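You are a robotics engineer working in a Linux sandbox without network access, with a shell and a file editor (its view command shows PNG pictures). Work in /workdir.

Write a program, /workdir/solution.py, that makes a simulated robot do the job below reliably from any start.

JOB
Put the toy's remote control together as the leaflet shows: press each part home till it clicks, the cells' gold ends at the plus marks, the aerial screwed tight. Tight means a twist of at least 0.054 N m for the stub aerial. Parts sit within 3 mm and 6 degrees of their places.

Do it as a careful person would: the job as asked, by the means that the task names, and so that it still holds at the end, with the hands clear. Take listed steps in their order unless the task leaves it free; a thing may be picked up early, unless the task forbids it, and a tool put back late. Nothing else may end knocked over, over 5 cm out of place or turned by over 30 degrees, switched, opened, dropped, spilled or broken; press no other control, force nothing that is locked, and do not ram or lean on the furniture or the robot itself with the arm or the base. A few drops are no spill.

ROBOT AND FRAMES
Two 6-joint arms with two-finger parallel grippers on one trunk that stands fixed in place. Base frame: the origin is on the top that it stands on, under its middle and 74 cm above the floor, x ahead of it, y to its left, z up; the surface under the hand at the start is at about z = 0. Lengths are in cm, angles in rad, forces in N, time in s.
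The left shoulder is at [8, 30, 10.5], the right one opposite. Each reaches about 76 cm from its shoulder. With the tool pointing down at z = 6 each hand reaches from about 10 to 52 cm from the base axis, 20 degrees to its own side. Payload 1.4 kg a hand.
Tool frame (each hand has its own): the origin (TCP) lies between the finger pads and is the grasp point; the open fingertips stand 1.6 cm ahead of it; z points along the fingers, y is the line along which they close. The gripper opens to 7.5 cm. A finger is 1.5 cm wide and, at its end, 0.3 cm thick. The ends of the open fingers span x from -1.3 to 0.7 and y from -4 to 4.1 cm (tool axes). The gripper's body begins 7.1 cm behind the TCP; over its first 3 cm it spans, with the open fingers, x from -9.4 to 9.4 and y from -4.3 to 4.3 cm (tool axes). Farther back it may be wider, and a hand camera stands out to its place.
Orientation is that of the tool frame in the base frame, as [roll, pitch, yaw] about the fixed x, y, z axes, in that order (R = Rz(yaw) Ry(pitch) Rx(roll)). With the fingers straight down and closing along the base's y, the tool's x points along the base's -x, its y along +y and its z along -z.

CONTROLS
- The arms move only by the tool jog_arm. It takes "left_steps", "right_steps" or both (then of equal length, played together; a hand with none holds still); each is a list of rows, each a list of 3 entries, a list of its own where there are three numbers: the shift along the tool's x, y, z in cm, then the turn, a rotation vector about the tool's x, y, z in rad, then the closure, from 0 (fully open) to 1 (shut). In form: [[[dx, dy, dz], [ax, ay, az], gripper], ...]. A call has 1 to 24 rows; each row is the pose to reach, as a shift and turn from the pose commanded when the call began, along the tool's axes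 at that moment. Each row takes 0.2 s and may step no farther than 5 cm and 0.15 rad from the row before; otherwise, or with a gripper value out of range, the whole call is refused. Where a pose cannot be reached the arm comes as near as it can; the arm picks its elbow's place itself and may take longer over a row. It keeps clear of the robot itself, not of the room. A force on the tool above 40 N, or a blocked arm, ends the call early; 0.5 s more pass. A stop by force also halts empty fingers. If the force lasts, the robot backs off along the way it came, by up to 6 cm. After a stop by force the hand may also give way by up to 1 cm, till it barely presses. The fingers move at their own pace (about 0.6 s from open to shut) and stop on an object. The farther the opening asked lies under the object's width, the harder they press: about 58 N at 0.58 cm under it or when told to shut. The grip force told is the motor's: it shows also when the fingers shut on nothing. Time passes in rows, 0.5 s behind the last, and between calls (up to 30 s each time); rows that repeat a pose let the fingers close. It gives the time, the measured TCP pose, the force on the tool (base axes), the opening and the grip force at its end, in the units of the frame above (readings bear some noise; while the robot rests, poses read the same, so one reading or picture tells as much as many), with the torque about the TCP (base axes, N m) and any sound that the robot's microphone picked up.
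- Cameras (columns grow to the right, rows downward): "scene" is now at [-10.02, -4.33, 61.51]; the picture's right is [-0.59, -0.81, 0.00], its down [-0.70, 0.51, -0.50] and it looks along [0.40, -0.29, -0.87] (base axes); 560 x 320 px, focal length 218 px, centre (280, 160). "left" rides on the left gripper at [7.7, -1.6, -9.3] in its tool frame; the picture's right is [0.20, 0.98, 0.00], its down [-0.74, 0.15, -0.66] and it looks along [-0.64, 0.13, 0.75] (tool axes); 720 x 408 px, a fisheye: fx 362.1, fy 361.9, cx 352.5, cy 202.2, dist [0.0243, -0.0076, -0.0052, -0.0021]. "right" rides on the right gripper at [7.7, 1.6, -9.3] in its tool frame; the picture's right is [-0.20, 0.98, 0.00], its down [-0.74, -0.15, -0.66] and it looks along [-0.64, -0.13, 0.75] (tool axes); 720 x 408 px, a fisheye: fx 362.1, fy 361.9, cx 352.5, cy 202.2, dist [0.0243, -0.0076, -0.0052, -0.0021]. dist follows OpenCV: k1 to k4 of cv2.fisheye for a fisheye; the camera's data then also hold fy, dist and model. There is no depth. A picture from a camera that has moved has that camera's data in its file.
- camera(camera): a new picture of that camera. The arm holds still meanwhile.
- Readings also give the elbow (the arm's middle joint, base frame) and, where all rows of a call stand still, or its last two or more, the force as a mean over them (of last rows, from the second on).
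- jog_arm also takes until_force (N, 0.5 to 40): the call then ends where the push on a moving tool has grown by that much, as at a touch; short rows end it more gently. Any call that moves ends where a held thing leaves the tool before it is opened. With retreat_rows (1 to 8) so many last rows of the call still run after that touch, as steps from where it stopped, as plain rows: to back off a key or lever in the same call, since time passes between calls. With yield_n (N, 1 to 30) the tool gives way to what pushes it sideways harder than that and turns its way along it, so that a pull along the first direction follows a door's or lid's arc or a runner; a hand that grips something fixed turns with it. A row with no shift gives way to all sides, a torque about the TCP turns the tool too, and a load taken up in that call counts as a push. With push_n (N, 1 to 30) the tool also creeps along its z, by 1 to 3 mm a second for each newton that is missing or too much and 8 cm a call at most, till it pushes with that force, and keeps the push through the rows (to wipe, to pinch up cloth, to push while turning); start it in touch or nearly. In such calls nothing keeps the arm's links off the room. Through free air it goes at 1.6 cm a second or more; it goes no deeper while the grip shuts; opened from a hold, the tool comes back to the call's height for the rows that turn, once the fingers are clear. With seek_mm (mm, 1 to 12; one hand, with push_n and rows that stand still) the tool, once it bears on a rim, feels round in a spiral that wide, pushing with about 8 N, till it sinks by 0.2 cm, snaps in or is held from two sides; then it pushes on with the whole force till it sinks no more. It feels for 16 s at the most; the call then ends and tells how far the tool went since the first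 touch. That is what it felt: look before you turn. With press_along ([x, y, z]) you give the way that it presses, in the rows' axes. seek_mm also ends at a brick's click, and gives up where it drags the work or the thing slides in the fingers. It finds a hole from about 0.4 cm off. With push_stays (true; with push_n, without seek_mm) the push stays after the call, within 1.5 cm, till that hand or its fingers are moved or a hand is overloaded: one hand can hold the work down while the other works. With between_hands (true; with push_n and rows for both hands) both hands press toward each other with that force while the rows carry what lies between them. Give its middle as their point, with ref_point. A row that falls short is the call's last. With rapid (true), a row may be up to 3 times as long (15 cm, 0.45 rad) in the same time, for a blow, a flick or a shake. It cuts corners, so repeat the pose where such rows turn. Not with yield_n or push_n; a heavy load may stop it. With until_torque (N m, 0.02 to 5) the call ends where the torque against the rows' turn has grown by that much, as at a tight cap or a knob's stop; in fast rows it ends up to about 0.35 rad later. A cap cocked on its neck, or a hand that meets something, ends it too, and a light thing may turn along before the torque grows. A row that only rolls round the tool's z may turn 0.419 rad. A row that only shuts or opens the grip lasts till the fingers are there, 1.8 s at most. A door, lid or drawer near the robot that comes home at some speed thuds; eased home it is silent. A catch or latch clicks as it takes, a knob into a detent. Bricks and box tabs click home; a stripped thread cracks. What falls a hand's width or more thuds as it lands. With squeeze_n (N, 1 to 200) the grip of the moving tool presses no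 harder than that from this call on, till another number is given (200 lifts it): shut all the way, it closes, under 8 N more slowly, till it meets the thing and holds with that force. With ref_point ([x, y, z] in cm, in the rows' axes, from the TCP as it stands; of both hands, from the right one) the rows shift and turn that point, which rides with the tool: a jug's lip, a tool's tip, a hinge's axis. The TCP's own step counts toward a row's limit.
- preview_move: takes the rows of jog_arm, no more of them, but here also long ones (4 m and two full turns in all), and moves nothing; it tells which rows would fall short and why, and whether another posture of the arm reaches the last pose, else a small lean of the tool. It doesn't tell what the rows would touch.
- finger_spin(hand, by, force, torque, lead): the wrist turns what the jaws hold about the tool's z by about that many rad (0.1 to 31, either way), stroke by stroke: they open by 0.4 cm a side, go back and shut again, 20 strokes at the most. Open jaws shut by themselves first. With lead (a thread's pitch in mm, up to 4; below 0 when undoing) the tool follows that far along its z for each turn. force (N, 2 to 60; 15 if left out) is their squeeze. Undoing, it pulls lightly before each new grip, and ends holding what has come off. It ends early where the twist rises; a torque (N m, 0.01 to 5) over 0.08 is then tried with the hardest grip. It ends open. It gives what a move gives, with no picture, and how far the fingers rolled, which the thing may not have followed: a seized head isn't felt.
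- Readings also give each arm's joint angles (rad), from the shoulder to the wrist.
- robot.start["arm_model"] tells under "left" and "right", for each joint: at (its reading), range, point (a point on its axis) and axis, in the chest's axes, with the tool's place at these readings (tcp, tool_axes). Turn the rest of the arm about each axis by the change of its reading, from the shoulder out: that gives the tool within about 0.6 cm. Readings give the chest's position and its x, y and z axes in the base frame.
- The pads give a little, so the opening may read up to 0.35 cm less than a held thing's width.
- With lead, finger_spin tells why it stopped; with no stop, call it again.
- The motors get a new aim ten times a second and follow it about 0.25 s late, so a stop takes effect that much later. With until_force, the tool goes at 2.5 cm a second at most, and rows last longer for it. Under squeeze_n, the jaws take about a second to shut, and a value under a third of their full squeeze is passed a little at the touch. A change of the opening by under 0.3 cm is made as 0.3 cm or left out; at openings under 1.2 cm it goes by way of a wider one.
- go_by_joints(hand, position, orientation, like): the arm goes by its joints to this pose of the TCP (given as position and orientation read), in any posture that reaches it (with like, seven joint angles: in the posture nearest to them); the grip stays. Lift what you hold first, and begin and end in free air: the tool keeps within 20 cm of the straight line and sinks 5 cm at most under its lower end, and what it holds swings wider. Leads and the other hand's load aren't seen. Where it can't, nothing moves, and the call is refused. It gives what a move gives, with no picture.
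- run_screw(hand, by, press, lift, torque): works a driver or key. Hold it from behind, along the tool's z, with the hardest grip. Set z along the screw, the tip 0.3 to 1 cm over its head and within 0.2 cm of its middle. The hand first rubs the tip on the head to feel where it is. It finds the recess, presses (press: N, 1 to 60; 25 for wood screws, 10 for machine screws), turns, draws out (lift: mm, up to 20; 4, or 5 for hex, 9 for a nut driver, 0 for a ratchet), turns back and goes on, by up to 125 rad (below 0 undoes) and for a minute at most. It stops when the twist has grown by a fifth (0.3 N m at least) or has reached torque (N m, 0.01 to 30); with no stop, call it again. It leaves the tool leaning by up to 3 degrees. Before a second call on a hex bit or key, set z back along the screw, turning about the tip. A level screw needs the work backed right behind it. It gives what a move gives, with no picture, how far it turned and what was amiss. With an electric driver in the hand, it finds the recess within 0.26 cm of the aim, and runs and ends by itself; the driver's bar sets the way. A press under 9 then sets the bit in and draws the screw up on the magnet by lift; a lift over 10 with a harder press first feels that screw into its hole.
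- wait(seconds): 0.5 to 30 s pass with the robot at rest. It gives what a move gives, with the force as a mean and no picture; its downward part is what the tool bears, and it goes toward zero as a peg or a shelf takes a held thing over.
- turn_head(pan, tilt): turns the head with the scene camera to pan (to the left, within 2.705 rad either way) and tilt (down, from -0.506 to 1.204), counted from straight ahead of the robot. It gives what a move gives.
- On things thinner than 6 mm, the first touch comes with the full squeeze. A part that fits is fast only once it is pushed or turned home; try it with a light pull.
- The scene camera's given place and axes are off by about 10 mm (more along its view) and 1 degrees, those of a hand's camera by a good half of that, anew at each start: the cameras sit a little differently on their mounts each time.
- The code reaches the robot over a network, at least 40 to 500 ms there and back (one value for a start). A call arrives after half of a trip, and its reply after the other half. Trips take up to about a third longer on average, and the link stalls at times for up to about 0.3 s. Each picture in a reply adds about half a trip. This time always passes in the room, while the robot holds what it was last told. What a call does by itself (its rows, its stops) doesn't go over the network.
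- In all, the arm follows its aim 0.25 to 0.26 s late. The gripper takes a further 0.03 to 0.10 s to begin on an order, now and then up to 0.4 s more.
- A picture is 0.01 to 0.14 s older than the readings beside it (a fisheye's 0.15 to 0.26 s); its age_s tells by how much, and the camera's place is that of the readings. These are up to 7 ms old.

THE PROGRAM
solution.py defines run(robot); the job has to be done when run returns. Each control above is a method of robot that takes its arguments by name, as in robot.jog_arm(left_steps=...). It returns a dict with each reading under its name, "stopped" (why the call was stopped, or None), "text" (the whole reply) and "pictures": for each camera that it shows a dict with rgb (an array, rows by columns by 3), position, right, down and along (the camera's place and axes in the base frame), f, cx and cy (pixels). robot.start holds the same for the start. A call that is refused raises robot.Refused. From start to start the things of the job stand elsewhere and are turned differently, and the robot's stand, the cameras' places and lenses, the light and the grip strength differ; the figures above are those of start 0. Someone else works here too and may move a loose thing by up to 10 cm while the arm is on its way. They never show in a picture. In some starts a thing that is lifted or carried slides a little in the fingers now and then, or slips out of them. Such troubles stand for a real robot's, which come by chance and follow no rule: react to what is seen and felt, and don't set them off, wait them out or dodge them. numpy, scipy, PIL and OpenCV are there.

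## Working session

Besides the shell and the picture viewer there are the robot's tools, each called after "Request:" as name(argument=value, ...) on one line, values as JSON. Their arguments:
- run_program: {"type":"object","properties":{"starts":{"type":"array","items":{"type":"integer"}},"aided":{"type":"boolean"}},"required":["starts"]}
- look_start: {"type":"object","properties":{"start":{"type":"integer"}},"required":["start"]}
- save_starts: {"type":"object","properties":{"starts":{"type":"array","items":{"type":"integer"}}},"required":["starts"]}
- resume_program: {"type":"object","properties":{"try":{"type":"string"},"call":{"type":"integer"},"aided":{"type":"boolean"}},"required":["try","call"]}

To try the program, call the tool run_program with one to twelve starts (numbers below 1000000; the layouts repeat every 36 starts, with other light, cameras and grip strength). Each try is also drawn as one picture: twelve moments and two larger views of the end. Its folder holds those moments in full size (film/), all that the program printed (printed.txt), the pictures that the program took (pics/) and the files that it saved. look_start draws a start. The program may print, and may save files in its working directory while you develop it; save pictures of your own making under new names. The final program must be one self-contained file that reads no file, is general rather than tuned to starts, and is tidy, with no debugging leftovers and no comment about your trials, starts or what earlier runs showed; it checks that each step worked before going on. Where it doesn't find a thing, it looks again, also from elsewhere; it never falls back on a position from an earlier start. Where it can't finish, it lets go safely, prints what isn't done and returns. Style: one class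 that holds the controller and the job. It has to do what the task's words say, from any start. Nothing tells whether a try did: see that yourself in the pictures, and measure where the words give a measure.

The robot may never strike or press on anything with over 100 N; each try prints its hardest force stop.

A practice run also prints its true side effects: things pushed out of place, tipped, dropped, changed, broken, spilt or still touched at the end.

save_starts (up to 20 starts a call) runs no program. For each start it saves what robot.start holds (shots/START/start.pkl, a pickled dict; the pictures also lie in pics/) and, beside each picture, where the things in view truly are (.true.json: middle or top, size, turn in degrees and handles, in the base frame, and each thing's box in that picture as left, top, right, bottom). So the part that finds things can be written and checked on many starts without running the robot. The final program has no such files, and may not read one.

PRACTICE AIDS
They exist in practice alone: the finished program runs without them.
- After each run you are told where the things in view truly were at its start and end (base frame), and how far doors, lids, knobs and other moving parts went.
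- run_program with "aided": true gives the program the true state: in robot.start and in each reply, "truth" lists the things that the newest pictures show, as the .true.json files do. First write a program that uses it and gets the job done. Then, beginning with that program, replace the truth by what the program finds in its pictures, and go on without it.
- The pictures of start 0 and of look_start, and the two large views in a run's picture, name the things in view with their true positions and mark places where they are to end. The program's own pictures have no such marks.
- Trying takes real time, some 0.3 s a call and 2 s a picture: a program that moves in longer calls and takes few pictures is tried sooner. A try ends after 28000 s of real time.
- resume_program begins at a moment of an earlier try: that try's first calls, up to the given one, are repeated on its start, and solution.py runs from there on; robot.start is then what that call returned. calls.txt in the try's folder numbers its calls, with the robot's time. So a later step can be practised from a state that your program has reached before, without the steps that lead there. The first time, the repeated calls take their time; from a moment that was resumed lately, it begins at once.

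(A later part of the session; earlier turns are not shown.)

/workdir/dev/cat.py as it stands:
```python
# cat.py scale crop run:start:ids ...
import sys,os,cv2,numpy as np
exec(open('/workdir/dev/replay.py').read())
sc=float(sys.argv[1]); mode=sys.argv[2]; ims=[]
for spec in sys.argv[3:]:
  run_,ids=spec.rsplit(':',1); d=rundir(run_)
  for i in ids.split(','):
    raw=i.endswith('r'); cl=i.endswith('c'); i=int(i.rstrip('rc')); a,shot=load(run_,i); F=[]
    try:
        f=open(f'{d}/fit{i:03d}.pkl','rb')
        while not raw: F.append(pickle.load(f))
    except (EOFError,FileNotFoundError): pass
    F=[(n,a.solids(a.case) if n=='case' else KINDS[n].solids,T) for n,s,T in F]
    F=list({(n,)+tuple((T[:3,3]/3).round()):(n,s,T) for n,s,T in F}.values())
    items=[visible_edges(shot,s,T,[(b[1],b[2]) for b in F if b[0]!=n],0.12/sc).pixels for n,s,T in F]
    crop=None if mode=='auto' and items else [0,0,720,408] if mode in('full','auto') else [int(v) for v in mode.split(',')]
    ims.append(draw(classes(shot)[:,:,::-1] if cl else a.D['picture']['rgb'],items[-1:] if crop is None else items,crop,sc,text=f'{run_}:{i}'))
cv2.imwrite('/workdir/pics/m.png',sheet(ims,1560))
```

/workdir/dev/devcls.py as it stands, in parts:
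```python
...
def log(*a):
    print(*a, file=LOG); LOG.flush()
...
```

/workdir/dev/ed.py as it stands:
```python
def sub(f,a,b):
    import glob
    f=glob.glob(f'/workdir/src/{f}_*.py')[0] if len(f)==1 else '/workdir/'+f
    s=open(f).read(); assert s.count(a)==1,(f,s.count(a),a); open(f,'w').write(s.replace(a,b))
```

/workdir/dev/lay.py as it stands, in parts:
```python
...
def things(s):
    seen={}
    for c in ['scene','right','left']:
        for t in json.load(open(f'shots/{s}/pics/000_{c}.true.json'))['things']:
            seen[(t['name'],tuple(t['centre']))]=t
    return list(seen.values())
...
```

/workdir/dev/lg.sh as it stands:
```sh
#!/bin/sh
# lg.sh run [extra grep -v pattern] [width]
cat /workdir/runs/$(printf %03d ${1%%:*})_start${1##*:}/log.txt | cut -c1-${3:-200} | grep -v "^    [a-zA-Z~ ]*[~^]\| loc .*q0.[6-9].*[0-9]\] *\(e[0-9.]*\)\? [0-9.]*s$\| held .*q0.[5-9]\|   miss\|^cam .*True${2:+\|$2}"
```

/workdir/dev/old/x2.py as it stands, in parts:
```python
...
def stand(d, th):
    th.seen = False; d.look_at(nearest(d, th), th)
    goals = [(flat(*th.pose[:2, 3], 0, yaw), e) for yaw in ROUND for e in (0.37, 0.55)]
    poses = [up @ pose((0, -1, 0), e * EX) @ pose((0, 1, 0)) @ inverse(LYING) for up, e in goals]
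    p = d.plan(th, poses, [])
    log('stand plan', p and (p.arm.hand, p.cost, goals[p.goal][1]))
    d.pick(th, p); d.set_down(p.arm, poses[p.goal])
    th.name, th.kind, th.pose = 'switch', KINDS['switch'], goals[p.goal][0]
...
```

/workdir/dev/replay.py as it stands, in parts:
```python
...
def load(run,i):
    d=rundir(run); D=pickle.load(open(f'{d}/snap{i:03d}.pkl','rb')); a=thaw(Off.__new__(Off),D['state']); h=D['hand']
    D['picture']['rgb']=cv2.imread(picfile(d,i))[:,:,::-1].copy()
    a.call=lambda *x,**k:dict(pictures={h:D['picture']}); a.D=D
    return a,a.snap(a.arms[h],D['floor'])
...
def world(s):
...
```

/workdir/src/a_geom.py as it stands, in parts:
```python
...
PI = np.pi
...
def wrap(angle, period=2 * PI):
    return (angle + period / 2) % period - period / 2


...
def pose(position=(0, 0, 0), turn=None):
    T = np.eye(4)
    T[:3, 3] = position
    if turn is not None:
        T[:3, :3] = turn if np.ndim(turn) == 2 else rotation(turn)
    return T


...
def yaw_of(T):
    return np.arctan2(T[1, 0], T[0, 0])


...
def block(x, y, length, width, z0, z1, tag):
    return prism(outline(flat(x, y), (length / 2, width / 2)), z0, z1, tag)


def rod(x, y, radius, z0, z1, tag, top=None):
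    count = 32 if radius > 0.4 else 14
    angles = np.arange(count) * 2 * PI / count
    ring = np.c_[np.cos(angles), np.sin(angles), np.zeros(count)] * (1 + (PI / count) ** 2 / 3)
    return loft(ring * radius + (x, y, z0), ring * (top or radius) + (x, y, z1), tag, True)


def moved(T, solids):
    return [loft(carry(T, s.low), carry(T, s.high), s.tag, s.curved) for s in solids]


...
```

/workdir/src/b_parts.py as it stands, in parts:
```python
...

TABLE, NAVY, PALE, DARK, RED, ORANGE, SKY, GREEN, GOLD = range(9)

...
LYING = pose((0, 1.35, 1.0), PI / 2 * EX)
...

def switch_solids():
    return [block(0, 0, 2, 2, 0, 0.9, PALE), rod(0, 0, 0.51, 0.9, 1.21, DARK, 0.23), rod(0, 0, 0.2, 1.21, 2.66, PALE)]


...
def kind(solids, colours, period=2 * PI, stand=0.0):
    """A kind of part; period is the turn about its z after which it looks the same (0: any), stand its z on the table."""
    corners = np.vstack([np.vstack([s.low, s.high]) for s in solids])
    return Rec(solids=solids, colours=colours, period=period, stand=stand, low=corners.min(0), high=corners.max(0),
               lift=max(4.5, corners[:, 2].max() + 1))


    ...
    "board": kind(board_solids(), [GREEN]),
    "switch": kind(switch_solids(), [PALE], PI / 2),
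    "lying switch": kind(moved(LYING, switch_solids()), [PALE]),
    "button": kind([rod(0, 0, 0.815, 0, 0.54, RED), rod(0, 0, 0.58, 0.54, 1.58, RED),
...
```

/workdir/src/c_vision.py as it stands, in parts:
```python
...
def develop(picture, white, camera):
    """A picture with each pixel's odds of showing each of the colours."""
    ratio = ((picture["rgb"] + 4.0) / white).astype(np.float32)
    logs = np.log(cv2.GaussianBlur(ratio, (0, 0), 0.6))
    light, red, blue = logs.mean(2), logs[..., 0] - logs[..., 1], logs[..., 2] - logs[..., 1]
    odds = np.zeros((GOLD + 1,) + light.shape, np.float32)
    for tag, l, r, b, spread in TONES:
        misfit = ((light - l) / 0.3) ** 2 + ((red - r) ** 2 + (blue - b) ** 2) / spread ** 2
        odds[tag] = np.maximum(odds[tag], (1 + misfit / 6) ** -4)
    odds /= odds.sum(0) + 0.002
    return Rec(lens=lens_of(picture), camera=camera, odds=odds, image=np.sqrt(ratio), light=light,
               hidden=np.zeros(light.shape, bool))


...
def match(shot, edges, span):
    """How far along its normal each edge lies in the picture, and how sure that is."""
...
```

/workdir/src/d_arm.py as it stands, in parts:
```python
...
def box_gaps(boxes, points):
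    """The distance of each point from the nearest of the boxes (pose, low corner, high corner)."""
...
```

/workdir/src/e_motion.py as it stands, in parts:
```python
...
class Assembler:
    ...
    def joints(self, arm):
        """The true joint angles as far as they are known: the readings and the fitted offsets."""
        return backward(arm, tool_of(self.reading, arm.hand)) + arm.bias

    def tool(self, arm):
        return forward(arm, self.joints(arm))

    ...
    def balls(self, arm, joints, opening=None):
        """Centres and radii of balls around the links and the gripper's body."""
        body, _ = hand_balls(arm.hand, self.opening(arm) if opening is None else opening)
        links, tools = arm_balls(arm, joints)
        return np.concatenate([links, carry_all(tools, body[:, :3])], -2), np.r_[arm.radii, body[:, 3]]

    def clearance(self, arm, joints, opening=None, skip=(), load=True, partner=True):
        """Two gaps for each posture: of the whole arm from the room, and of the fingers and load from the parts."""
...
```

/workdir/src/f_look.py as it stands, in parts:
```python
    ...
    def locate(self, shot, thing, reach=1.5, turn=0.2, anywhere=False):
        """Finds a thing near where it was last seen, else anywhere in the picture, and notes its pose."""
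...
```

```bash
cd /workdir; grep -v "press c" runs/042_start119/log.txt | awk '/^STEP 13/{p=1} p' | cut -c1-150 | head -70
```

```text
STEP 13 battery cover CHECKPOINT 1103
 loc 1106 r battery cover q0.95 s0.93 n354 [44.31, -13.35, -0.34, 0.38, 0.1, 62.23] e2.2 0.1s
   plan c1106 ('battery cover', 'right', (1.000046851421027), (0.0))
 loc 1109 r battery cover q0.92 s0.92 n259 [44.21, -13.37, -0.19, -0.0, 0.47, 62.39] e2.2 0.1s
 loc 1112 r battery cover q0.95 s0.92 n291 [44.14, -13.23, -0.21, 0.07, 0.34, 62.57] e2.1 0.1s
   touch c1115 23.47 -13.24 -0.36 -179.85 11.61 -107.28 F 0.8 0.0 4.3 o 4.0
 loc 1116 r battery cover q0.97 s0.86 n334 [44.12, -13.2, -0.22, 0.22, 0.11, 62.6] e2.1 0.0s
   grip c1122 2.26 57.1 [1.7, -0.4, 0.9]
   hold c1122 [-0.04, 0.02, -0.12] [0.2, 0.1, -0.0]
 loc 1125 r case q0.69 s0.51 n416 [21.42, 0.87, 0.2, 0.59, 0.72, -8.11] e0.8 0.4s
 held 1125 battery cover () q0.95 s0.87 n224 d [-0.02, -0.01, 0.0] [-0.2, -0.2, 0.2] open 2.26
 held 1125 battery cover (True,) q0.93 s0.87 n220 d [-0.02, -0.01, 0.0] [-0.3, -0.3, 0.2] open 2.26
   miss c1125 [0.54, 0.51, 4.77] [-0.4, -1.4, -1.5]
 loc 1127 r case q0.79 s0.69 n418 [21.44, 0.82, 0.12, 0.47, 0.79, -8.09] e0.8 0.2s
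 held 1127 battery cover () q0.98 s0.82 n233 d [0.01, 0.0, -0.01] [0.2, 0.1, -0.0] open 2.26
 held 1127 battery cover (True,) q0.91 s0.82 n218 d [0.01, 0.0, -0.02] [0.1, 0.1, -0.0] open 2.26
   miss c1127 [-0.03, 0.07, 0.24] [0.1, -0.3, -0.6]
 loc 1129 r case q0.81 s0.68 n416 [21.52, 0.74, 0.12, 0.24, 0.59, -8.36] e0.9 0.2s
 held 1129 battery cover () q0.97 s0.80 n230 d [0.0, 0.0, -0.01] [0.0, 0.0, -0.0] open 2.26
 held 1129 battery cover (True,) q0.80 s0.82 n180 d [0.88, 0.05, -0.4] [-0.3, -2.0, -0.4] open 2.26
   miss c1129 [-0.17, 0.12, 0.27] [0.4, 0.2, 0.2]
 loc 1131 r case q0.79 s0.68 n454 [21.53, 0.75, 0.12, 0.34, 0.3, -8.43] e0.9 0.2s
 held 1131 battery cover () q0.86 s0.81 n206 d [0.01, 0.0, -0.02] [0.1, 0.1, 0.0] open 2.26
 held 1131 battery cover (True,) q0.76 s0.83 n173 d [0.9, 0.07, -0.47] [-0.2, -1.6, -0.3] open 2.26
   miss c1131 [-0.09, -0.04, 0.01] [0.2, 0.5, 0.2]
   touch c1133 0.03 -1.9 1.73 -0.2 0.15 0.23 F -0.9 1.1 3.4 o 2.26
 loc 1134 r case q0.78 s0.68 n403 [21.48, 0.76, 0.13, 0.11, -0.01, -8.39] e0.9 0.2s
 held 1134 battery cover () q0.95 s0.79 n233 d [0.02, 0.01, -0.02] [0.1, 0.1, 0.0] open 2.26
 held 1134 battery cover (True,) q0.78 s0.83 n184 d [0.78, 0.05, -0.38] [-0.2, -1.6, -0.3] open 2.26
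   miss c1134 [0.07, 0.03, -0.33] [-0.1, 0.6, 0.1]
   TAP c1134 0.07 -1.89 1.72 -0.07 0.6 0.12 F -0.9 1.1 3.4 o 2.26
      truth [([0.07, -1.9, 2.4], [1.7, 3.0], -180, 0)]
   touch c1136 0.03 -1.9 1.76 0.1 -0.21 -0.11 F 0.1 1.0 4.2 o 2.26
 loc 1137 r case q0.82 s0.67 n405 [21.43, 0.78, 0.11, 0.15, -0.09, -8.37] e0.9 0.2s
 held 1137 battery cover () q0.97 s0.78 n234 d [-0.01, -0.0, 0.01] [0.1, -0.0, -0.1] open 2.26
 held 1137 battery cover (True,) q0.72 s0.78 n175 d [0.56, 0.03, -0.27] [-0.2, -1.2, -0.3] open 2.26
   miss c1137 [0.1, 0.01, -0.29] [-0.0, -0.2, -0.1]
   TAP c1137 0.1 -1.91 1.76 -0.04 -0.17 -0.07 F 0.1 1.0 4.2 o 2.26
      truth [([0.07, -1.9, 2.4], [1.7, 3.1], -180, 1)]
   touch c1139 -0.01 -1.96 1.76 -0.2 -0.04 -0.01 F 0.9 0.2 3.7 o 2.26
 loc 1140 r case q0.74 s0.68 n440 [21.44, 0.81, 0.12, 0.05, 0.03, -8.36] e0.8 0.3s
 held 1140 battery cover () q0.97 s0.80 n234 d [-0.01, -0.0, 0.02] [-0.3, -0.1, 0.0] open 2.26
 held 1140 battery cover (True,) q0.81 s0.84 n185 d [0.68, 0.04, -0.31] [-0.4, -1.5, -0.3] open 2.26
   miss c1140 [-0.0, -0.07, -0.32] [0.2, -0.2, 0.0]
   TAP c1140 -0.0 -1.99 1.73 0.2 -0.23 0.02 F 0.9 0.2 3.7 o 2.26
      truth [([-0.02, -2.01, 2.4], [1.7, 3.1], -180, 1)]
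   touch c1142 -0.02 -1.81 2.55 0.46 0.09 -0.06 F 0.7 0.5 5.2 o 2.26
 loc 1143 r case q0.80 s0.65 n406 [21.47, 0.84, 0.08, 0.45, 0.34, -8.26] e0.8 0.2s
 held 1143 battery cover () q0.98 s0.80 n232 d [-0.01, -0.0, 0.01] [0.1, -0.0, -0.1] open 2.26
 held 1143 battery cover (True,) q0.80 s0.82 n189 d [0.92, 0.05, -0.41] [-0.1, -2.2, -0.5] open 2.26
   miss c1143 [-0.06, 0.11, 0.55] [-0.0, -0.3, -0.1]
   TAP c1143 -0.06 -1.81 2.6 -0.04 -0.26 -0.11 F 0.7 0.5 5.2 o 2.26
      truth [([-0.14, -1.82, 3.3], [2.6, 3.9], -180, 1)]
   touch c1145 -0.02 -1.88 2.59 0.3 -0.28 -0.15 F -0.3 -1.0 5.5 o 2.26
 loc 1146 r case q0.80 s0.66 n404 [21.52, 0.83, 0.07, 0.26, 0.34, -8.4] e0.8 0.2s
 held 1146 battery cover () q0.97 s0.80 n229 d [0.0, -0.0, 0.01] [-0.0, -0.0, -0.0] open 2.26
 held 1146 battery cover (True,) q0.80 s0.82 n185 d [0.9, 0.05, -0.39] [-0.1, -2.1, -0.5] open 2.26
   miss c1146 [-0.07, 0.05, 0.53] [0.5, -0.3, 0.0]
   TAP c1146 -0.07 -1.87 2.58 0.48 -0.31 0.01 F -0.3 -1.0 5.5 o 2.26
      truth [([-0.14, -1.82, 3.2], [2.6, 3.9], -180, 1)]
 loc 1150 r case q0.70 s0.62 n294 [21.5, 0.95, 0.26, 0.72, 0.88, -8.26] e0.7 0.4s
   grip c1152 0.0 43.7 [-0.4, -1.0, -0.5]
 loc 1155 r case q0.73 s0.55 n427 [21.75, 0.83, 0.29, 0.01, -0.6, -8.02] e0.8 0.2s
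 loc 1158 r case q0.64 s0.51 n418 [21.72, 0.79, 0.28, -0.11, -0.9, -8.4] e0.8 1.7s
   touch c1160 -0.03 -1.45 2.9 -178.86 -0.39 0.09 F 0.1 0.3 1.8 o 0.0
 loc 1173 l case q0.81 s0.60 n660 [21.52, 0.85, 0.16, -0.27, 1.1, -7.84] e0.8 0.3s
   seat c1173 ('battery cover', (0.85), (0.69), ([-0.01, -0.33,  0.04,  0.01, -0.  ,  0.  ]))
   grip c1175 0.0 38.4 [-0.4, 0.3, -0.7]
 loc 1177 l case q0.73 s0.44 n218 [21.56, 0.24, 0.16, -0.39, -2.02, -1.78] e1.4 0.5s
 loc 1179 l case None 0.5s
```

```bash
cd /workdir; python dev/cat.py 1.08 120,0,600,300 42:119:1150,1158,1173,1177,1179,1179c 42:110:353,353c 42:108:388
```

```text
(no output)
```

```bash
cd /workdir; grep -v "press c" runs/042_start119/log.txt | awk '/^STEP 13/{p=1} p' | cut -c1-130 | sed -n '71,150p' | grep -v "grip c\| at "
```

```text
   TROUBLE c1179 the case is not where it was
 loc 1184 l case q0.86 s0.63 n625 [21.58, 0.94, 0.08, -0.27, 0.94, -7.6] e0.7 0.5s
 loc 1190 r case q0.72 s0.54 n406 [21.74, 0.8, 0.28, -0.02, -0.65, -8.12] e0.8 0.2s
 loc 1192 r case q0.65 s0.56 n425 [21.69, 0.79, 0.21, 0.02, -0.71, -8.18] e0.8 0.5s
   touch c1194 -0.12 -1.62 2.47 -179.45 -0.07 0.04 F -0.4 0.3 0.9 o 0.0
 loc 1207 l case q0.79 s0.56 n654 [21.44, 0.87, 0.22, -0.46, 1.33, -8.03] e0.8 0.3s
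   seat c1207 ('battery cover', (0.0), (-0.53), ([ 0.1 ,  0.02,  0.03, -0.02,  0.  , -0.03]))
 loc 1211 l case q0.64 s0.52 n205 [21.68, 0.83, -0.05, -0.31, -0.92, -7.86] e0.8 1.5s
 loc 1213 l case q0.52 s0.44 n262 [21.58, 0.87, 0.04, -0.38, 1.05, -8.24] e0.7 1.5s
 loc 1218 l case None 0.5s
   TROUBLE c1218 the case is not where it was
 loc 1223 l case q0.86 s0.61 n565 [21.66, 0.92, 0.0, -0.61, 0.16, -7.31] e0.7 0.2s
 loc 1229 r case q0.71 s0.57 n402 [21.71, 0.79, 0.24, -0.07, -0.59, -7.97] e0.8 0.4s
 loc 1231 r case q0.64 s0.56 n424 [21.7, 0.79, 0.25, 0.05, -0.76, -8.15] e0.8 0.5s
   touch c1233 -0.13 -1.88 1.95 179.91 0.04 -0.27 F 0.1 0.7 0.7 o 0.0
 loc 1246 l case q0.81 s0.56 n617 [21.41, 0.84, 0.19, -0.31, 1.14, -8.05] e0.8 0.2s
   seat c1246 ('battery cover', (0.0), (-0.47), ([ 0.11,  0.16,  0.03, -0.03,  0.  , -0.  ]))
 loc 1251 r case q0.74 s0.51 n208 [21.25, 0.61, 0.33, 0.11, -0.63, -5.14] e1.1 0.3s
 loc 1253 r case q0.56 s0.56 n307 [21.18, 0.85, 0.14, -0.99, 1.35, -6.35] e0.9 0.4s
 loc 1256 r case q0.49 s0.53 n339 [21.34, 0.78, 0.05, -0.74, 0.77, -6.99] e0.9 0.3s
   TROUBLE c1261 the battery cover does not sit home
 loc 1265 l case q0.86 s0.60 n530 [21.37, 0.75, 0.04, -0.64, 0.2, -8.2] e0.9 0.2s
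 loc 1271 r case q0.72 s0.57 n431 [21.72, 0.73, 0.25, -0.08, -0.62, -7.95] e0.9 0.4s
 loc 1274 r case q0.64 s0.57 n398 [21.81, 0.67, 0.25, 0.06, -0.68, -8.3] e0.9 0.4s
   touch c1276 -0.05 -1.89 1.84 179.96 -0.25 0.32 F 0.3 -1.4 1.6 o 0.0
 loc 1289 l case q0.73 s0.55 n593 [21.53, 0.87, 0.11, -0.11, 0.71, -8.14] e0.7 0.3s
   seat c1289 ('battery cover', (0.06), (-0.35), ([ 0.1 ,  0.18,  0.  , -0.  ,  0.  , -0.  ]))
 loc 1294 r case q0.74 s0.57 n209 [21.27, 0.84, 0.19, 0.03, -0.31, -6.34] e0.9 0.4s
 loc 1296 r case q0.56 s0.56 n295 [21.25, 0.81, -0.0, -1.06, 1.21, -6.38] e0.9 0.4s
 loc 1298 r case q0.50 s0.50 n345 [21.27, 0.88, 0.01, -0.81, 0.75, -6.86] e0.8 0.3s
   TROUBLE c1302 the battery cover does not sit home
 loc 1306 l case q0.85 s0.60 n502 [21.34, 0.8, 0.01, -0.72, 0.11, -8.19] e0.8 0.3s
 loc 1312 r case q0.76 s0.55 n437 [21.72, 0.72, 0.22, -0.25, -0.4, -8.19] e0.9 0.2s
 loc 1315 r case q0.67 s0.53 n426 [21.68, 0.74, 0.24, -0.06, -0.76, -8.21] e0.9 0.5s
   touch c1317 0.06 -1.94 1.93 -179.74 -0.04 -0.25 F -1.1 0.4 -0.2 o 0.0
 loc 1330 l case q0.78 s0.54 n604 [21.26, 0.84, 0.2, -0.34, 1.38, -8.47] e0.8 0.2s
   seat c1330 ('battery cover', (0.0), (-0.46), ([ 0.18,  0.19,  0.02, -0.02,  0.  , -0.01]))
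 loc 1335 r case q0.76 s0.56 n233 [21.12, 0.87, 0.21, 0.12, -0.22, -6.47] e0.9 0.3s
 loc 1337 r case q0.61 s0.55 n306 [21.36, 1.01, -0.14, -0.29, 0.18, -6.98] e0.6 0.3s
 loc 1339 r case q0.50 s0.49 n344 [21.31, 0.92, 0.01, -0.66, 0.79, -7.07] e0.7 0.2s
   TROUBLE c1343 the battery cover does not sit home
 loc 1347 l case q0.84 s0.60 n526 [21.4, 0.89, 0.03, -0.52, 0.15, -7.97] e0.7 0.2s
 loc 1353 r case q0.73 s0.56 n456 [21.65, 0.89, 0.21, 0.07, -0.5, -8.03] e0.7 0.3s
 loc 1356 r case q0.67 s0.57 n431 [21.78, 0.8, 0.28, 0.15, -0.7, -8.39] e0.8 0.4s
   touch c1358 -0.14 -1.85 2.19 -179.71 0.23 0.42 F -1.3 0.1 0.9 o 0.0
 loc 1370 l case q0.81 s0.55 n634 [21.29, 0.98, 0.31, -0.21, 1.23, -8.05] e0.7 0.4s
   seat c1370 ('battery cover', (0.01), (-0.52), ([ 0.17, -0.  ,  0.02, -0.02,  0.  , -0.04]))
 loc 1374 l case q0.67 s0.52 n229 [21.67, 0.92, -0.0, 0.14, -1.31, -7.66] e0.7 1.1s
 loc 1377 l case q0.63 s0.49 n220 [21.23, 0.94, 0.59, 0.36, 1.74, -7.31] e0.7 0.5s
 loc 1381 l case None 0.4s
   TROUBLE c1381 the case is not where it was
 loc 1386 l case q0.83 s0.60 n562 [21.67, 0.98, 0.02, -0.52, 0.4, -7.59] e0.6 0.2s
 loc 1392 r case q0.68 s0.58 n393 [21.68, 0.84, 0.28, 0.01, -0.57, -7.97] e0.8 0.4s
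 loc 1394 r case q0.63 s0.57 n409 [21.69, 0.8, 0.24, 0.14, -0.59, -8.18] e0.8 0.4s
   touch c1396 -0.1 -1.91 1.88 -179.9 -0.16 0.19 F -0.8 -2.3 -0.8 o 0.0
 loc 1409 l case q0.78 s0.55 n625 [21.41, 0.93, 0.18, -0.2, 0.97, -8.22] e0.7 0.2s
   seat c1409 ('battery cover', (0.0), (-0.38), ([ 0.14,  0.18,  0.01, -0.01,  0.  , -0.01]))
 loc 1414 r case q0.74 s0.55 n214 [21.26, 0.93, 0.16, 0.4, -0.43, -6.23] e0.8 0.3s
 loc 1416 r case q0.59 s0.57 n316 [21.44, 0.98, -0.13, -0.23, 0.25, -6.86] e0.6 0.3s
 loc 1418 r case q0.51 s0.49 n348 [21.4, 0.9, -0.02, -0.55, 0.74, -7.15] e0.7 0.2s
   TROUBLE c1422 the battery cover does not sit home
```

View /workdir/pics/m.png

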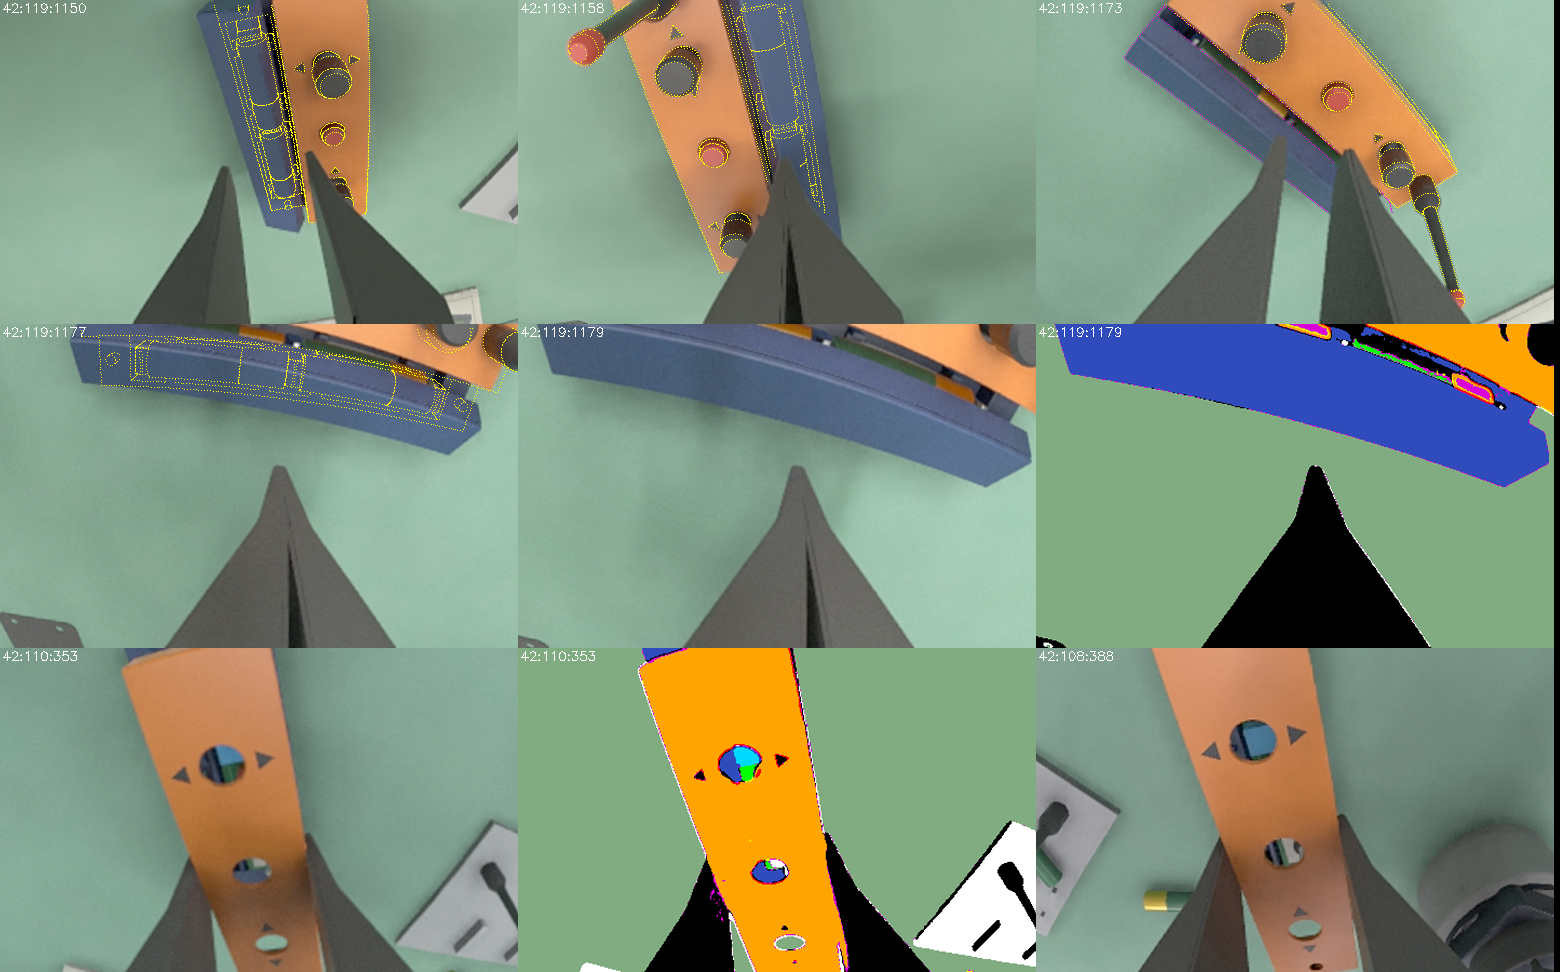

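```bash
cd /workdir; dev/lg.sh 42:114 | awk '/^STEP 4/{p=1} /TROUBLE c374/{p=0} p' | grep -v "truth\| loc\| held" | cut -c1-100 | awk '/press/{printf " | %s F%s",$5,$12; next} /touch/{next} {printf "\n%s",$0}' | tail -22; echo; grep -h "truth" runs/042_start114/log.txt | sed -n 14,22p | cut -c1-150;  dev/lg.sh 42:119 | awk '/^STEP 5/{p=1} /^STEP 6/{p=0} p' | cut -c1-180 | head -32
```

```text
   grip c293 1.9 55.0 [0.6, -0.5, -0.8]
   hold c293 [0.03, 0.03, 0.11] [0.4, -0.2, 0.2]
   plan c301 ('switch', 'right', (0.0), (0.0))
   grip c315 1.95 55.2 [-0.6, -0.4, 0.3]
   hold c315 [0.01, -0.13, 0.14] [-0.1, 0.2, 0.0]
   TAP c326 -4.04 1.17 1.73 -0.38 -0.31 -0.12 F 0.1 2.0 4.9 o 1.95 | 1.65 F11.7 | 1.75 F3.7
   TAP c329 -4.04 1.18 1.73 -0.02 -0.09 -0.18 F -0.5 -0.3 3.7 o 1.95
   TAP c332 -4.12 1.31 1.84 0.31 -0.04 -0.23 F 0.2 0.9 3.2 o 1.95
   TAP c335 -4.07 1.05 1.88 0.6 -0.07 -0.23 F -0.6 -0.3 5.2 o 1.95
   TAP c338 -4.22 1.2 1.88 0.5 0.0 -0.21 F 0.2 1.5 3.9 o 1.95 | 1.77 F10.2 | 1.86 F3.0
   TAP c341 -4.22 1.2 1.89 0.59 0.07 -0.18 F -0.5 -0.7 3.0 o 1.95
   TAP c344 -4.22 1.05 1.9 -0.61 -0.03 -0.08 F -0.3 1.0 4.4 o 1.95
   TAP c347 -4.11 1.03 1.89 -0.19 -0.15 0.18 F 0.6 0.8 3.9 o 1.95
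   TAP c350 -4.27 1.2 1.88 0.27 0.62 0.11 F 1.1 0.7 3.0 o 1.95
   TAP c353 -4.06 1.07 1.9 -0.24 0.02 0.13 F 0.2 1.2 4.4 o 1.95
   TAP c356 -3.99 1.31 1.89 0.06 -0.0 0.0 F -0.7 -1.3 5.0 o 1.95
   TAP c359 -4.02 1.29 1.87 0.03 -0.15 -0.07 F 0.6 0.5 4.2 o 1.95
   TAP c362 -4.02 1.25 1.88 0.04 -0.3 -0.05 F 0.4 0.9 4.4 o 1.95
   TAP c365 -3.89 0.99 1.91 -0.21 -0.43 -0.05 F 0.0 1.0 4.6 o 1.95
   TAP c368 -4.22 1.17 1.87 0.4 0.32 -0.15 F 1.1 0.9 5.0 o 1.95 | 1.79 F11.8 | 1.87 F3.8
   TAP c371 -4.22 1.16 1.87 0.72 0.81 -0.05 F 0.4 -0.1 3.8 o 1.95
   TAP c374 -4.02 1.02 1.91 -0.25 -0.21 -0.07 F 0.3 0.9 4.4 o 1.95
      truth [([-3.95, 1.36, 3.2], [1.8, 4.6], 1, 2), ([4.15, 1.18, 2.7], [1.4, 4.1], -1, 0)]
      truth [([-4.0, 1.27, 3.2], [1.8, 4.6], 1, 2), ([4.15, 1.18, 2.7], [1.4, 4.1], -1, 0)]
      truth [([-3.88, 1.08, 3.2], [1.8, 4.6], 1, 2), ([4.15, 1.18, 2.7], [1.4, 4.1], -1, 0)]
      truth [([-4.19, 1.15, 3.2], [1.8, 4.6], 1, 1), ([4.15, 1.18, 2.7], [1.4, 4.1], -1, 0)]
      truth [([-4.19, 1.15, 3.2], [1.9, 4.6], 1, 1), ([4.15, 1.18, 2.7], [1.4, 4.1], -1, 0)]
      truth [([-4.01, 1.05, 3.2], [1.8, 4.6], 1, 2), ([4.15, 1.18, 2.7], [1.4, 4.1], -1, 0)]
      truth [([-4.05, 1.18, 2.8], [1.5, 4.2], 89, 1), ([4.15, 1.18, 2.7], [1.4, 4.1], -1, 0)]
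      truth [([0.02, 1.03, 2.2], [1.4, 3.1], -121, 0)]
      truth [([-1.91, 1.1, 1.9], [1.5, 2.4], 179, 1)]
STEP 5 button CHECKPOINT 236
   plan c238 ('button', 'right', (0.7003060832105983), (0.0))
   !! c245 None ["right hand out of reach, approached as far as the arm can: row 1 (row 1: the arm would meet the robot's body; short by 0.0 cm and 0.0 rad)"]
   touch c245 -12.74 -44.58 1.01 -179.25 1.01 56.88 F 0.4 -0.6 -0.1 o 2.63
 loc 246 r button None 0.1s
   TROUBLE c246 the button is not where it was
      at sight:1409 < pick:1427 < fetch:1346 < bring:1834 < fit_part:1909
   plan c251 ('button', 'right', (0.6655512458973614), (0.0))
   !! c258 None ["right hand out of reach, approached as far as the arm can: row 2 (row 2: the arm would meet the robot's body; short by 0.0 cm and 0.0 rad)"]
   touch c258 -12.61 -44.76 0.97 -179.26 1.22 57.46 F -0.3 0.1 1.0 o 2.63
 loc 259 r button q0.46 s0.72 n113 [11.31, -39.32, 1.0, -0.24, -0.3, -52.81] e1.5 0.1s
   grip c263 0.0 39.7 [-0.1, -0.5, -1.2]
   hold c263 [-0.06, 0.07, -0.05] [0.4, 0.3, 0.1]
   TROUBLE c263 the grip on the button failed
      at pick:1433 < fetch:1346 < bring:1834 < fit_part:1909
   plan c269 ('button', 'right', (0.3748746274324088), (0.0))
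   !! c277 None ["right hand out of reach, approached as far as the arm can: row 1 (row 1: the arm would meet the robot's body; short by 0.0 cm and 0.0 rad)"]
   touch c277 -12.85 -44.53 1.11 -179.04 1.17 72.34 F -0.3 -0.2 0.3 o 2.7
 loc 278 r button q0.48 s0.69 n122 [11.14, -39.2, 1.04, -0.32, -0.53, -35.93] e1.7 0.1s
   grip c282 0.0 44.0 [-0.6, -0.4, -1.6]
   hold c282 [-0.03, 0.09, -0.07] [-0.1, -0.1, -0.1]
   TROUBLE c282 the grip on the button failed
      at pick:1433 < fetch:1346 < bring:1834 < fit_part:1909
   plan c288 ('button', 'right', (0.4689918481308314), (0.0))
   !! c295 None ["right hand out of reach, approached as far as the arm can: row 3 (row 3: the arm would meet the robot's body; short by 0.0 cm and 0.0 rad)"]
   touch c295 -12.82 -44.64 0.78 -179.07 0.94 78.22 F -0.4 -0.4 -0.1 o 2.7
 loc 296 r button q0.57 s0.72 n128 [11.0, -39.3, 0.83, -1.12, 0.44, -18.86] e1.8 0.0s
   grip c300 0.0 43.7 [0.2, 0.4, 0.3]
   hold c300 [0.01, 0.01, -0.13] [0.1, -0.1, -0.3]
   TROUBLE c300 the grip on the button failed
      at pick:1433 < fetch:1346 < bring:1834 < fit_part:1909
   plan c306 ('button', 'right', (0.31516076660315345), (0.0))
```

```bash
cd /workdir; grep -h "WRONG" runs/042_start*/log.txt | awk '{print $4,$5,$6,$7}' | head -30 | tr '\n' ';'; echo; python - <<'E'
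import glob,re,collections,numpy as np
D=collections.defaultdict(list)
for f in glob.glob('/workdir/runs/042_start*/log.txt'):
    for l in open(f):
        m=re.match(r' loc \d+ . (.*?) q([\d.]+) s([-\d.]+) n',l)
        if m and 'WRONG' not in l: D[m.group(1)].append((float(m.group(2)),float(m.group(3))))
for k,v in D.items():
    v=np.array(v); print(k,len(v),'q',np.percentile(v[:,0],[1,5,20,50]).round(2),'s',np.percentile(v[:,1],[1,5,20,50]).round(2),'m',np.percentile(v.sum(1),[1,5,20,50]).round(2))
E
```

```text
aerial q0.60 s0.56 n57;aerial q0.48 s0.59 n68;aerial q0.45 s0.55 n73;knob q0.70 s0.58 n22;case q0.74 s0.81 n1221;knob q0.79 s0.41 n23;knob q0.79 s0.45 n34;knob q0.79 s0.59 n30;knob q0.68 s0.32 n27;knob q0.67 s0.54 n23;knob q0.70 s0.50 n33;knob q0.69 s0.42 n41;knob q0.79 s0.49 n27;knob q0.71 s0.45 n33;knob q0.57 s0.39 n33;knob q0.83 s0.42 n27;knob q0.78 s0.43 n32;knob q0.68 s0.39 n34;knob q0.68 s0.31 n24;lying switch q0.77 s0.34;lying switch q0.78 s0.64;aerial q0.76 s0.44 n16;knob q0.71 s0.55 n45;knob q0.58 s0.56 n63;knob q0.59 s0.60 n71;knob q0.56 s0.58 n60;knob q0.58 s0.62 n76;knob q0.47 s0.53 n69;knob q0.54 s0.55 n57;knob q0.67 s0.62 n83;
case 1223 q [0.56 0.66 0.74 0.81] s [0.3  0.4  0.56 0.64] m [1.04 1.19 1.33 1.46]
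rest 136 q [0.76 0.84 0.9  0.96] s [0.41 0.49 0.55 0.73] m [1.31 1.36 1.47 1.66]
battery cover 139 q [0.74 0.83 0.93 0.96] s [0.75 0.79 0.82 0.87] m [1.55 1.65 1.76 1.83]
face cover 152 q [0.67 0.72 0.76 0.81] s [0.5  0.55 0.58 0.65] m [1.24 1.29 1.38 1.45]
module 87 q [0.52 0.72 0.83 0.89] s [0.47 0.61 0.66 0.73] m [1.12 1.34 1.51 1.61]
button 109 q [0.48 0.67 0.79 0.9 ] s [0.52 0.61 0.69 0.77] m [1.17 1.31 1.5  1.67]
cell 138 q [0.51 0.63 0.74 0.86] s [0.36 0.38 0.5  0.64] m [0.98 1.08 1.29 1.49]
lying switch 204 q [0.6  0.68 0.75 0.8 ] s [0.27 0.33 0.44 0.59] m [0.96 1.1  1.21 1.36]
knob 133 q [0.58 0.66 0.83 0.9 ] s [0.29 0.34 0.45 0.6 ] m [1.03 1.11 1.26 1.48]
board 108 q [0.57 0.62 0.73 0.83] s [0.46 0.52 0.59 0.69] m [1.15 1.19 1.31 1.51]
aerial 111 q [0.49 0.57 0.88 0.93] s [0.35 0.55 0.61 0.68] m [1.01 1.17 1.48 1.6 ]
switch 93 q [0.68 0.73 0.78 0.83] s [0.43 0.48 0.61 0.67] m [1.16 1.2  1.38 1.5 ]
```

```bash
cd /workdir; ls runs/*/prev.pkl; cat > /tmp/a.py <<'E'
exec(open('/workdir/dev/replay.py').read())
out,arms=pickle.load(open(sorted(glob.glob('runs/*/prev.pkl'))[0],'rb'))
a=world(0); a.things=a.things[:0]; a.room=[]
R=[]
for hand,op,q,T,room,text in out:
    if 'row 1' in text: continue
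    arm=a.arms[hand]; c,r=a.balls(arm,q,op); n=len(arm.radii); up=np.flatnonzero(arm.links<2)
    g=np.linalg.norm(c[n:,None]-c[up],axis=2)-r[n:,None]-r[up]; k,m=np.unravel_index(g.argmin(),g.shape)
    R.append((a.clearance(arm,q[None],op,partner=False)[0][0],'body' in text,g.min(),k,m))
R=np.array(R)
for lo in np.arange(-1,5,.5): m=(R[:,0]>=lo)&(R[:,0]<lo+.5); print(lo,m.sum(),R[m,1].sum())
for run,i in (('42:119',246),('42:119',278),('42:119',296),('42:119',314),('42:112',125)):
    b,shot=load(run,i); arm=shot.arm; q=b.joints(arm); c,r=b.balls(arm,q); g=np.linalg.norm(c[n:,None]-c[up],axis=2)-r[n:,None]-r[up]; k,m=np.unravel_index(g.argmin(),g.shape)
    print(b.clearance(arm,q[None],partner=False)[0],g.min().round(1),k,m,c[n+k].round(1),(box_gaps(b.stand[2:],c[n:])-r[n:]).min().round(1),q.round(2),np.degrees(arm.bias).round(1))
E
python /tmp/a.py
```

```text
runs/040_start0/prev.pkl
runs/043_start0/prev.pkl
-1.0 48 48.0
-0.5 49 45.0
0.0 55 27.0
0.5 44 10.0
1.0 43 0.0
1.5 48 0.0
2.0 47 2.0
2.5 43 0.0
3.0 31 0.0
3.5 21 0.0
4.0 6 0.0
4.5 8 0.0
[1.41] 1.1 15 0 [  8.5 -38.9   8.7] 5.1 [-1.36 -0.5   2.58  1.06  1.6   0.78] [-3.5  0.5  0.6  2.6 -2.  -5.1]
[2.04] 1.7 15 0 [  8.3 -39.6   8.6] 5.6 [-1.29 -0.46  2.57  1.03  1.6   0.57] [-3.6  0.5  0.6  2.6 -2.  -5. ]
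[1.84] 1.5 1 0 [ 14.1 -32.3  11.9] 5.8 [-1.27 -0.45  2.57  1.01  1.59  0.49] [-3.6  0.5  0.7  2.5 -2.  -5. ]
[2.18] 1.9 15 0 [  8.3 -39.7   8.1] 5.5 [-1.27 -0.45  2.58  1.01  1.6   0.54] [-3.6  0.4  0.8  2.4 -2.  -4.9]
[1.82] 1.5 15 0 [ 10.1 -38.6  10.1] 5.8 [-1.12 -0.31  2.47  1.17  1.5   0.52] [ 0.2 -0.2  0.3  1.4  0.7  1.5]
```

```bash
cd /workdir; cp -r src src_042; cat dev/ed.py; cat > /tmp/e.py <<'E'
exec(open('dev/ed.py').read())
# steel
sub('b','TABLE, NAVY, PALE, DARK, RED, ORANGE, SKY, GREEN, GOLD = range(9)','TABLE, NAVY, PALE, DARK, RED, ORANGE, SKY, GREEN, GOLD, STEEL = range(10)')
sub('b','''def switch_solids():
    return [block(0, 0, 2, 2, 0, 0.9, PALE), rod(0, 0, 0.51, 0.9, 1.21, DARK, 0.23), rod(0, 0, 0.2, 1.21, 2.66, PALE)]
''','''def switch_solids(upper_face):
    """Bare metal looks pale or dark as the light falls; only a face that is turned up is always pale."""
    return [upper_face, block(0, 0, 2, 2, 0, 0.9, STEEL), rod(0, 0, 0.51, 0.9, 1.21, DARK, 0.23),
            rod(0, 0, 0.2, 1.21, 2.66, STEEL)]
''')
sub('b','kind(switch_solids(), [PALE], PI / 2)','kind(switch_solids(block(0, 0, 2, 2, 0.9, 0.902, PALE)), [PALE], PI / 2)')
sub('b','kind(moved(LYING, switch_solids()), [PALE])','kind(moved(LYING, switch_solids(block(0, 1.001, 2, 0.002, 0, 0.9, PALE))), [PALE])')
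sub('c','odds = np.zeros((GOLD + 1,) + light.shape, np.float32)','odds = np.zeros((STEEL + 1,) + light.shape, np.float32)')
sub('c','''    odds /= odds.sum(0) + 0.002
''','''    odds /= odds.sum(0) + 0.002
    odds[STEEL] = odds[PALE] + odds[DARK]
''')
E
python /tmp/e.py; grep -n "def classes" -A6 dev/lib.py; cat > dev/t_loc.py <<'E'
# t_loc.py run name : re-run locate on all snaps in which the log has a loc line for name
exec(open('/workdir/dev/replay.py').read())
import re
R=[]
for d in sorted(glob.glob(f'/workdir/runs/{int(sys.argv[1]):03d}_start*')):
    run=f'{sys.argv[1]}:{d.split("start")[1]}'; done=set()
    for l in open(d+'/log.txt'):
        m=re.match(rf' loc (\d+) . {sys.argv[2]} (None|q([\d.]+) s([-\d.]+) n\d+ (\[.*?\]))',l)
        if not m or m.group(1) in done or len(done)>=int(sys.argv[3]): continue
        done.add(m.group(1)); a,shot=load(run,int(m.group(1)))
        c=[t for t in a.things if t.name==sys.argv[2] and t.pose is not None and t.holder is None and t.seated is None]
        if not c: continue
        for t in a.things: vars(t).setdefault('trust',1.0)
        ref=eval(m.group(5))[:2] if m.group(5) else a.tool(shot.arm)[:2,3]
        t=min(c,key=lambda t:np.linalg.norm(t.pose[:2,3]-ref))
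        if np.linalg.norm(t.pose[:2,3]-ref)>(3 if m.group(5) else 12): continue
        r=a.locate(shot,t,anywhere=True)
        old=(float(m.group(3)),float(m.group(4))) if m.group(5) else None
        if r is None or old is None or 'WRONG' in l: print(run,m.group(1),old,'WRONG' in l,None if r is None else (round(r.quality,2),round(r.score,2)))
        else: R.append((*old,r.quality,r.score,np.linalg.norm(t.pose[:2,3]-ref),abs(wrap(np.degrees(yaw_of(t.pose))-eval(m.group(5))[5],90))))
print(len(R)); print(np.percentile(R,[1,5,20,50,95,100],axis=0).round(2))
E
export OMP_NUM_THREADS=1; python dev/t_loc.py 42 "lying switch" 22 > /tmp/o1 & python dev/t_loc.py 42 "switch" 12 > /tmp/o2; wait; cat /tmp/o1 /tmp/o2
```

```text
def sub(f,a,b):
    import glob
    f=glob.glob(f'/workdir/src/{f}_*.py')[0] if len(f)==1 else '/workdir/'+f
    s=open(f).read(); assert s.count(a)==1,(f,s.count(a),a); open(f,'w').write(s.replace(a,b))
28:def classes(shot): 
29-    im=PAL[shot.odds.argmax(0)]; im[shot.odds.max(0)<0.4]=(200,0,200); return im
42:109 184 None False (np.float64(0.7), np.float64(0.84))
42:111 163 None False (np.float64(0.78), np.float64(0.86))
42:111 176 None False (np.float64(0.74), np.float64(0.84))
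42:111 188 None False (np.float64(0.78), np.float64(0.85))
42:111 201 None False (np.float64(0.79), np.float64(0.84))
42:114 132 None False None
42:114 134 None False None
42:114 137 None False None
42:114 140 None False None
42:115 111 (0.78, 0.64) True (np.float64(0.59), np.float64(0.83))
42:115 198 None False (np.float64(0.71), np.float64(0.8))
42:115 212 None False (np.float64(0.67), np.float64(0.83))
42:115 226 None False (np.float64(0.74), np.float64(0.82))
42:115 240 None False (np.float64(0.73), np.float64(0.8))
42:117 165 None False (np.float64(0.75), np.float64(0.81))
148
[[0.59 0.26 0.49 0.54 0.   0.01]
 [0.66 0.32 0.54 0.62 0.   0.02]
 [0.74 0.45 0.61 0.71 0.01 0.08]
 [0.8  0.6  0.7  0.79 0.04 0.24]
 [0.87 0.73 0.87 0.86 0.17 1.29]
 [0.94 0.78 0.9  0.88 0.54 2.74]]
42:109 217 None False (np.float64(0.61), np.float64(0.54))
89
[[0.68 0.43 0.55 0.53 0.   0.  ]
 [0.73 0.48 0.59 0.6  0.01 0.01]
 [0.78 0.61 0.66 0.71 0.02 0.04]
 [0.83 0.68 0.71 0.76 0.03 0.13]
 [0.9  0.72 0.87 0.79 0.1  0.62]
 [0.93 0.77 0.9  0.82 0.16 1.42]]
```

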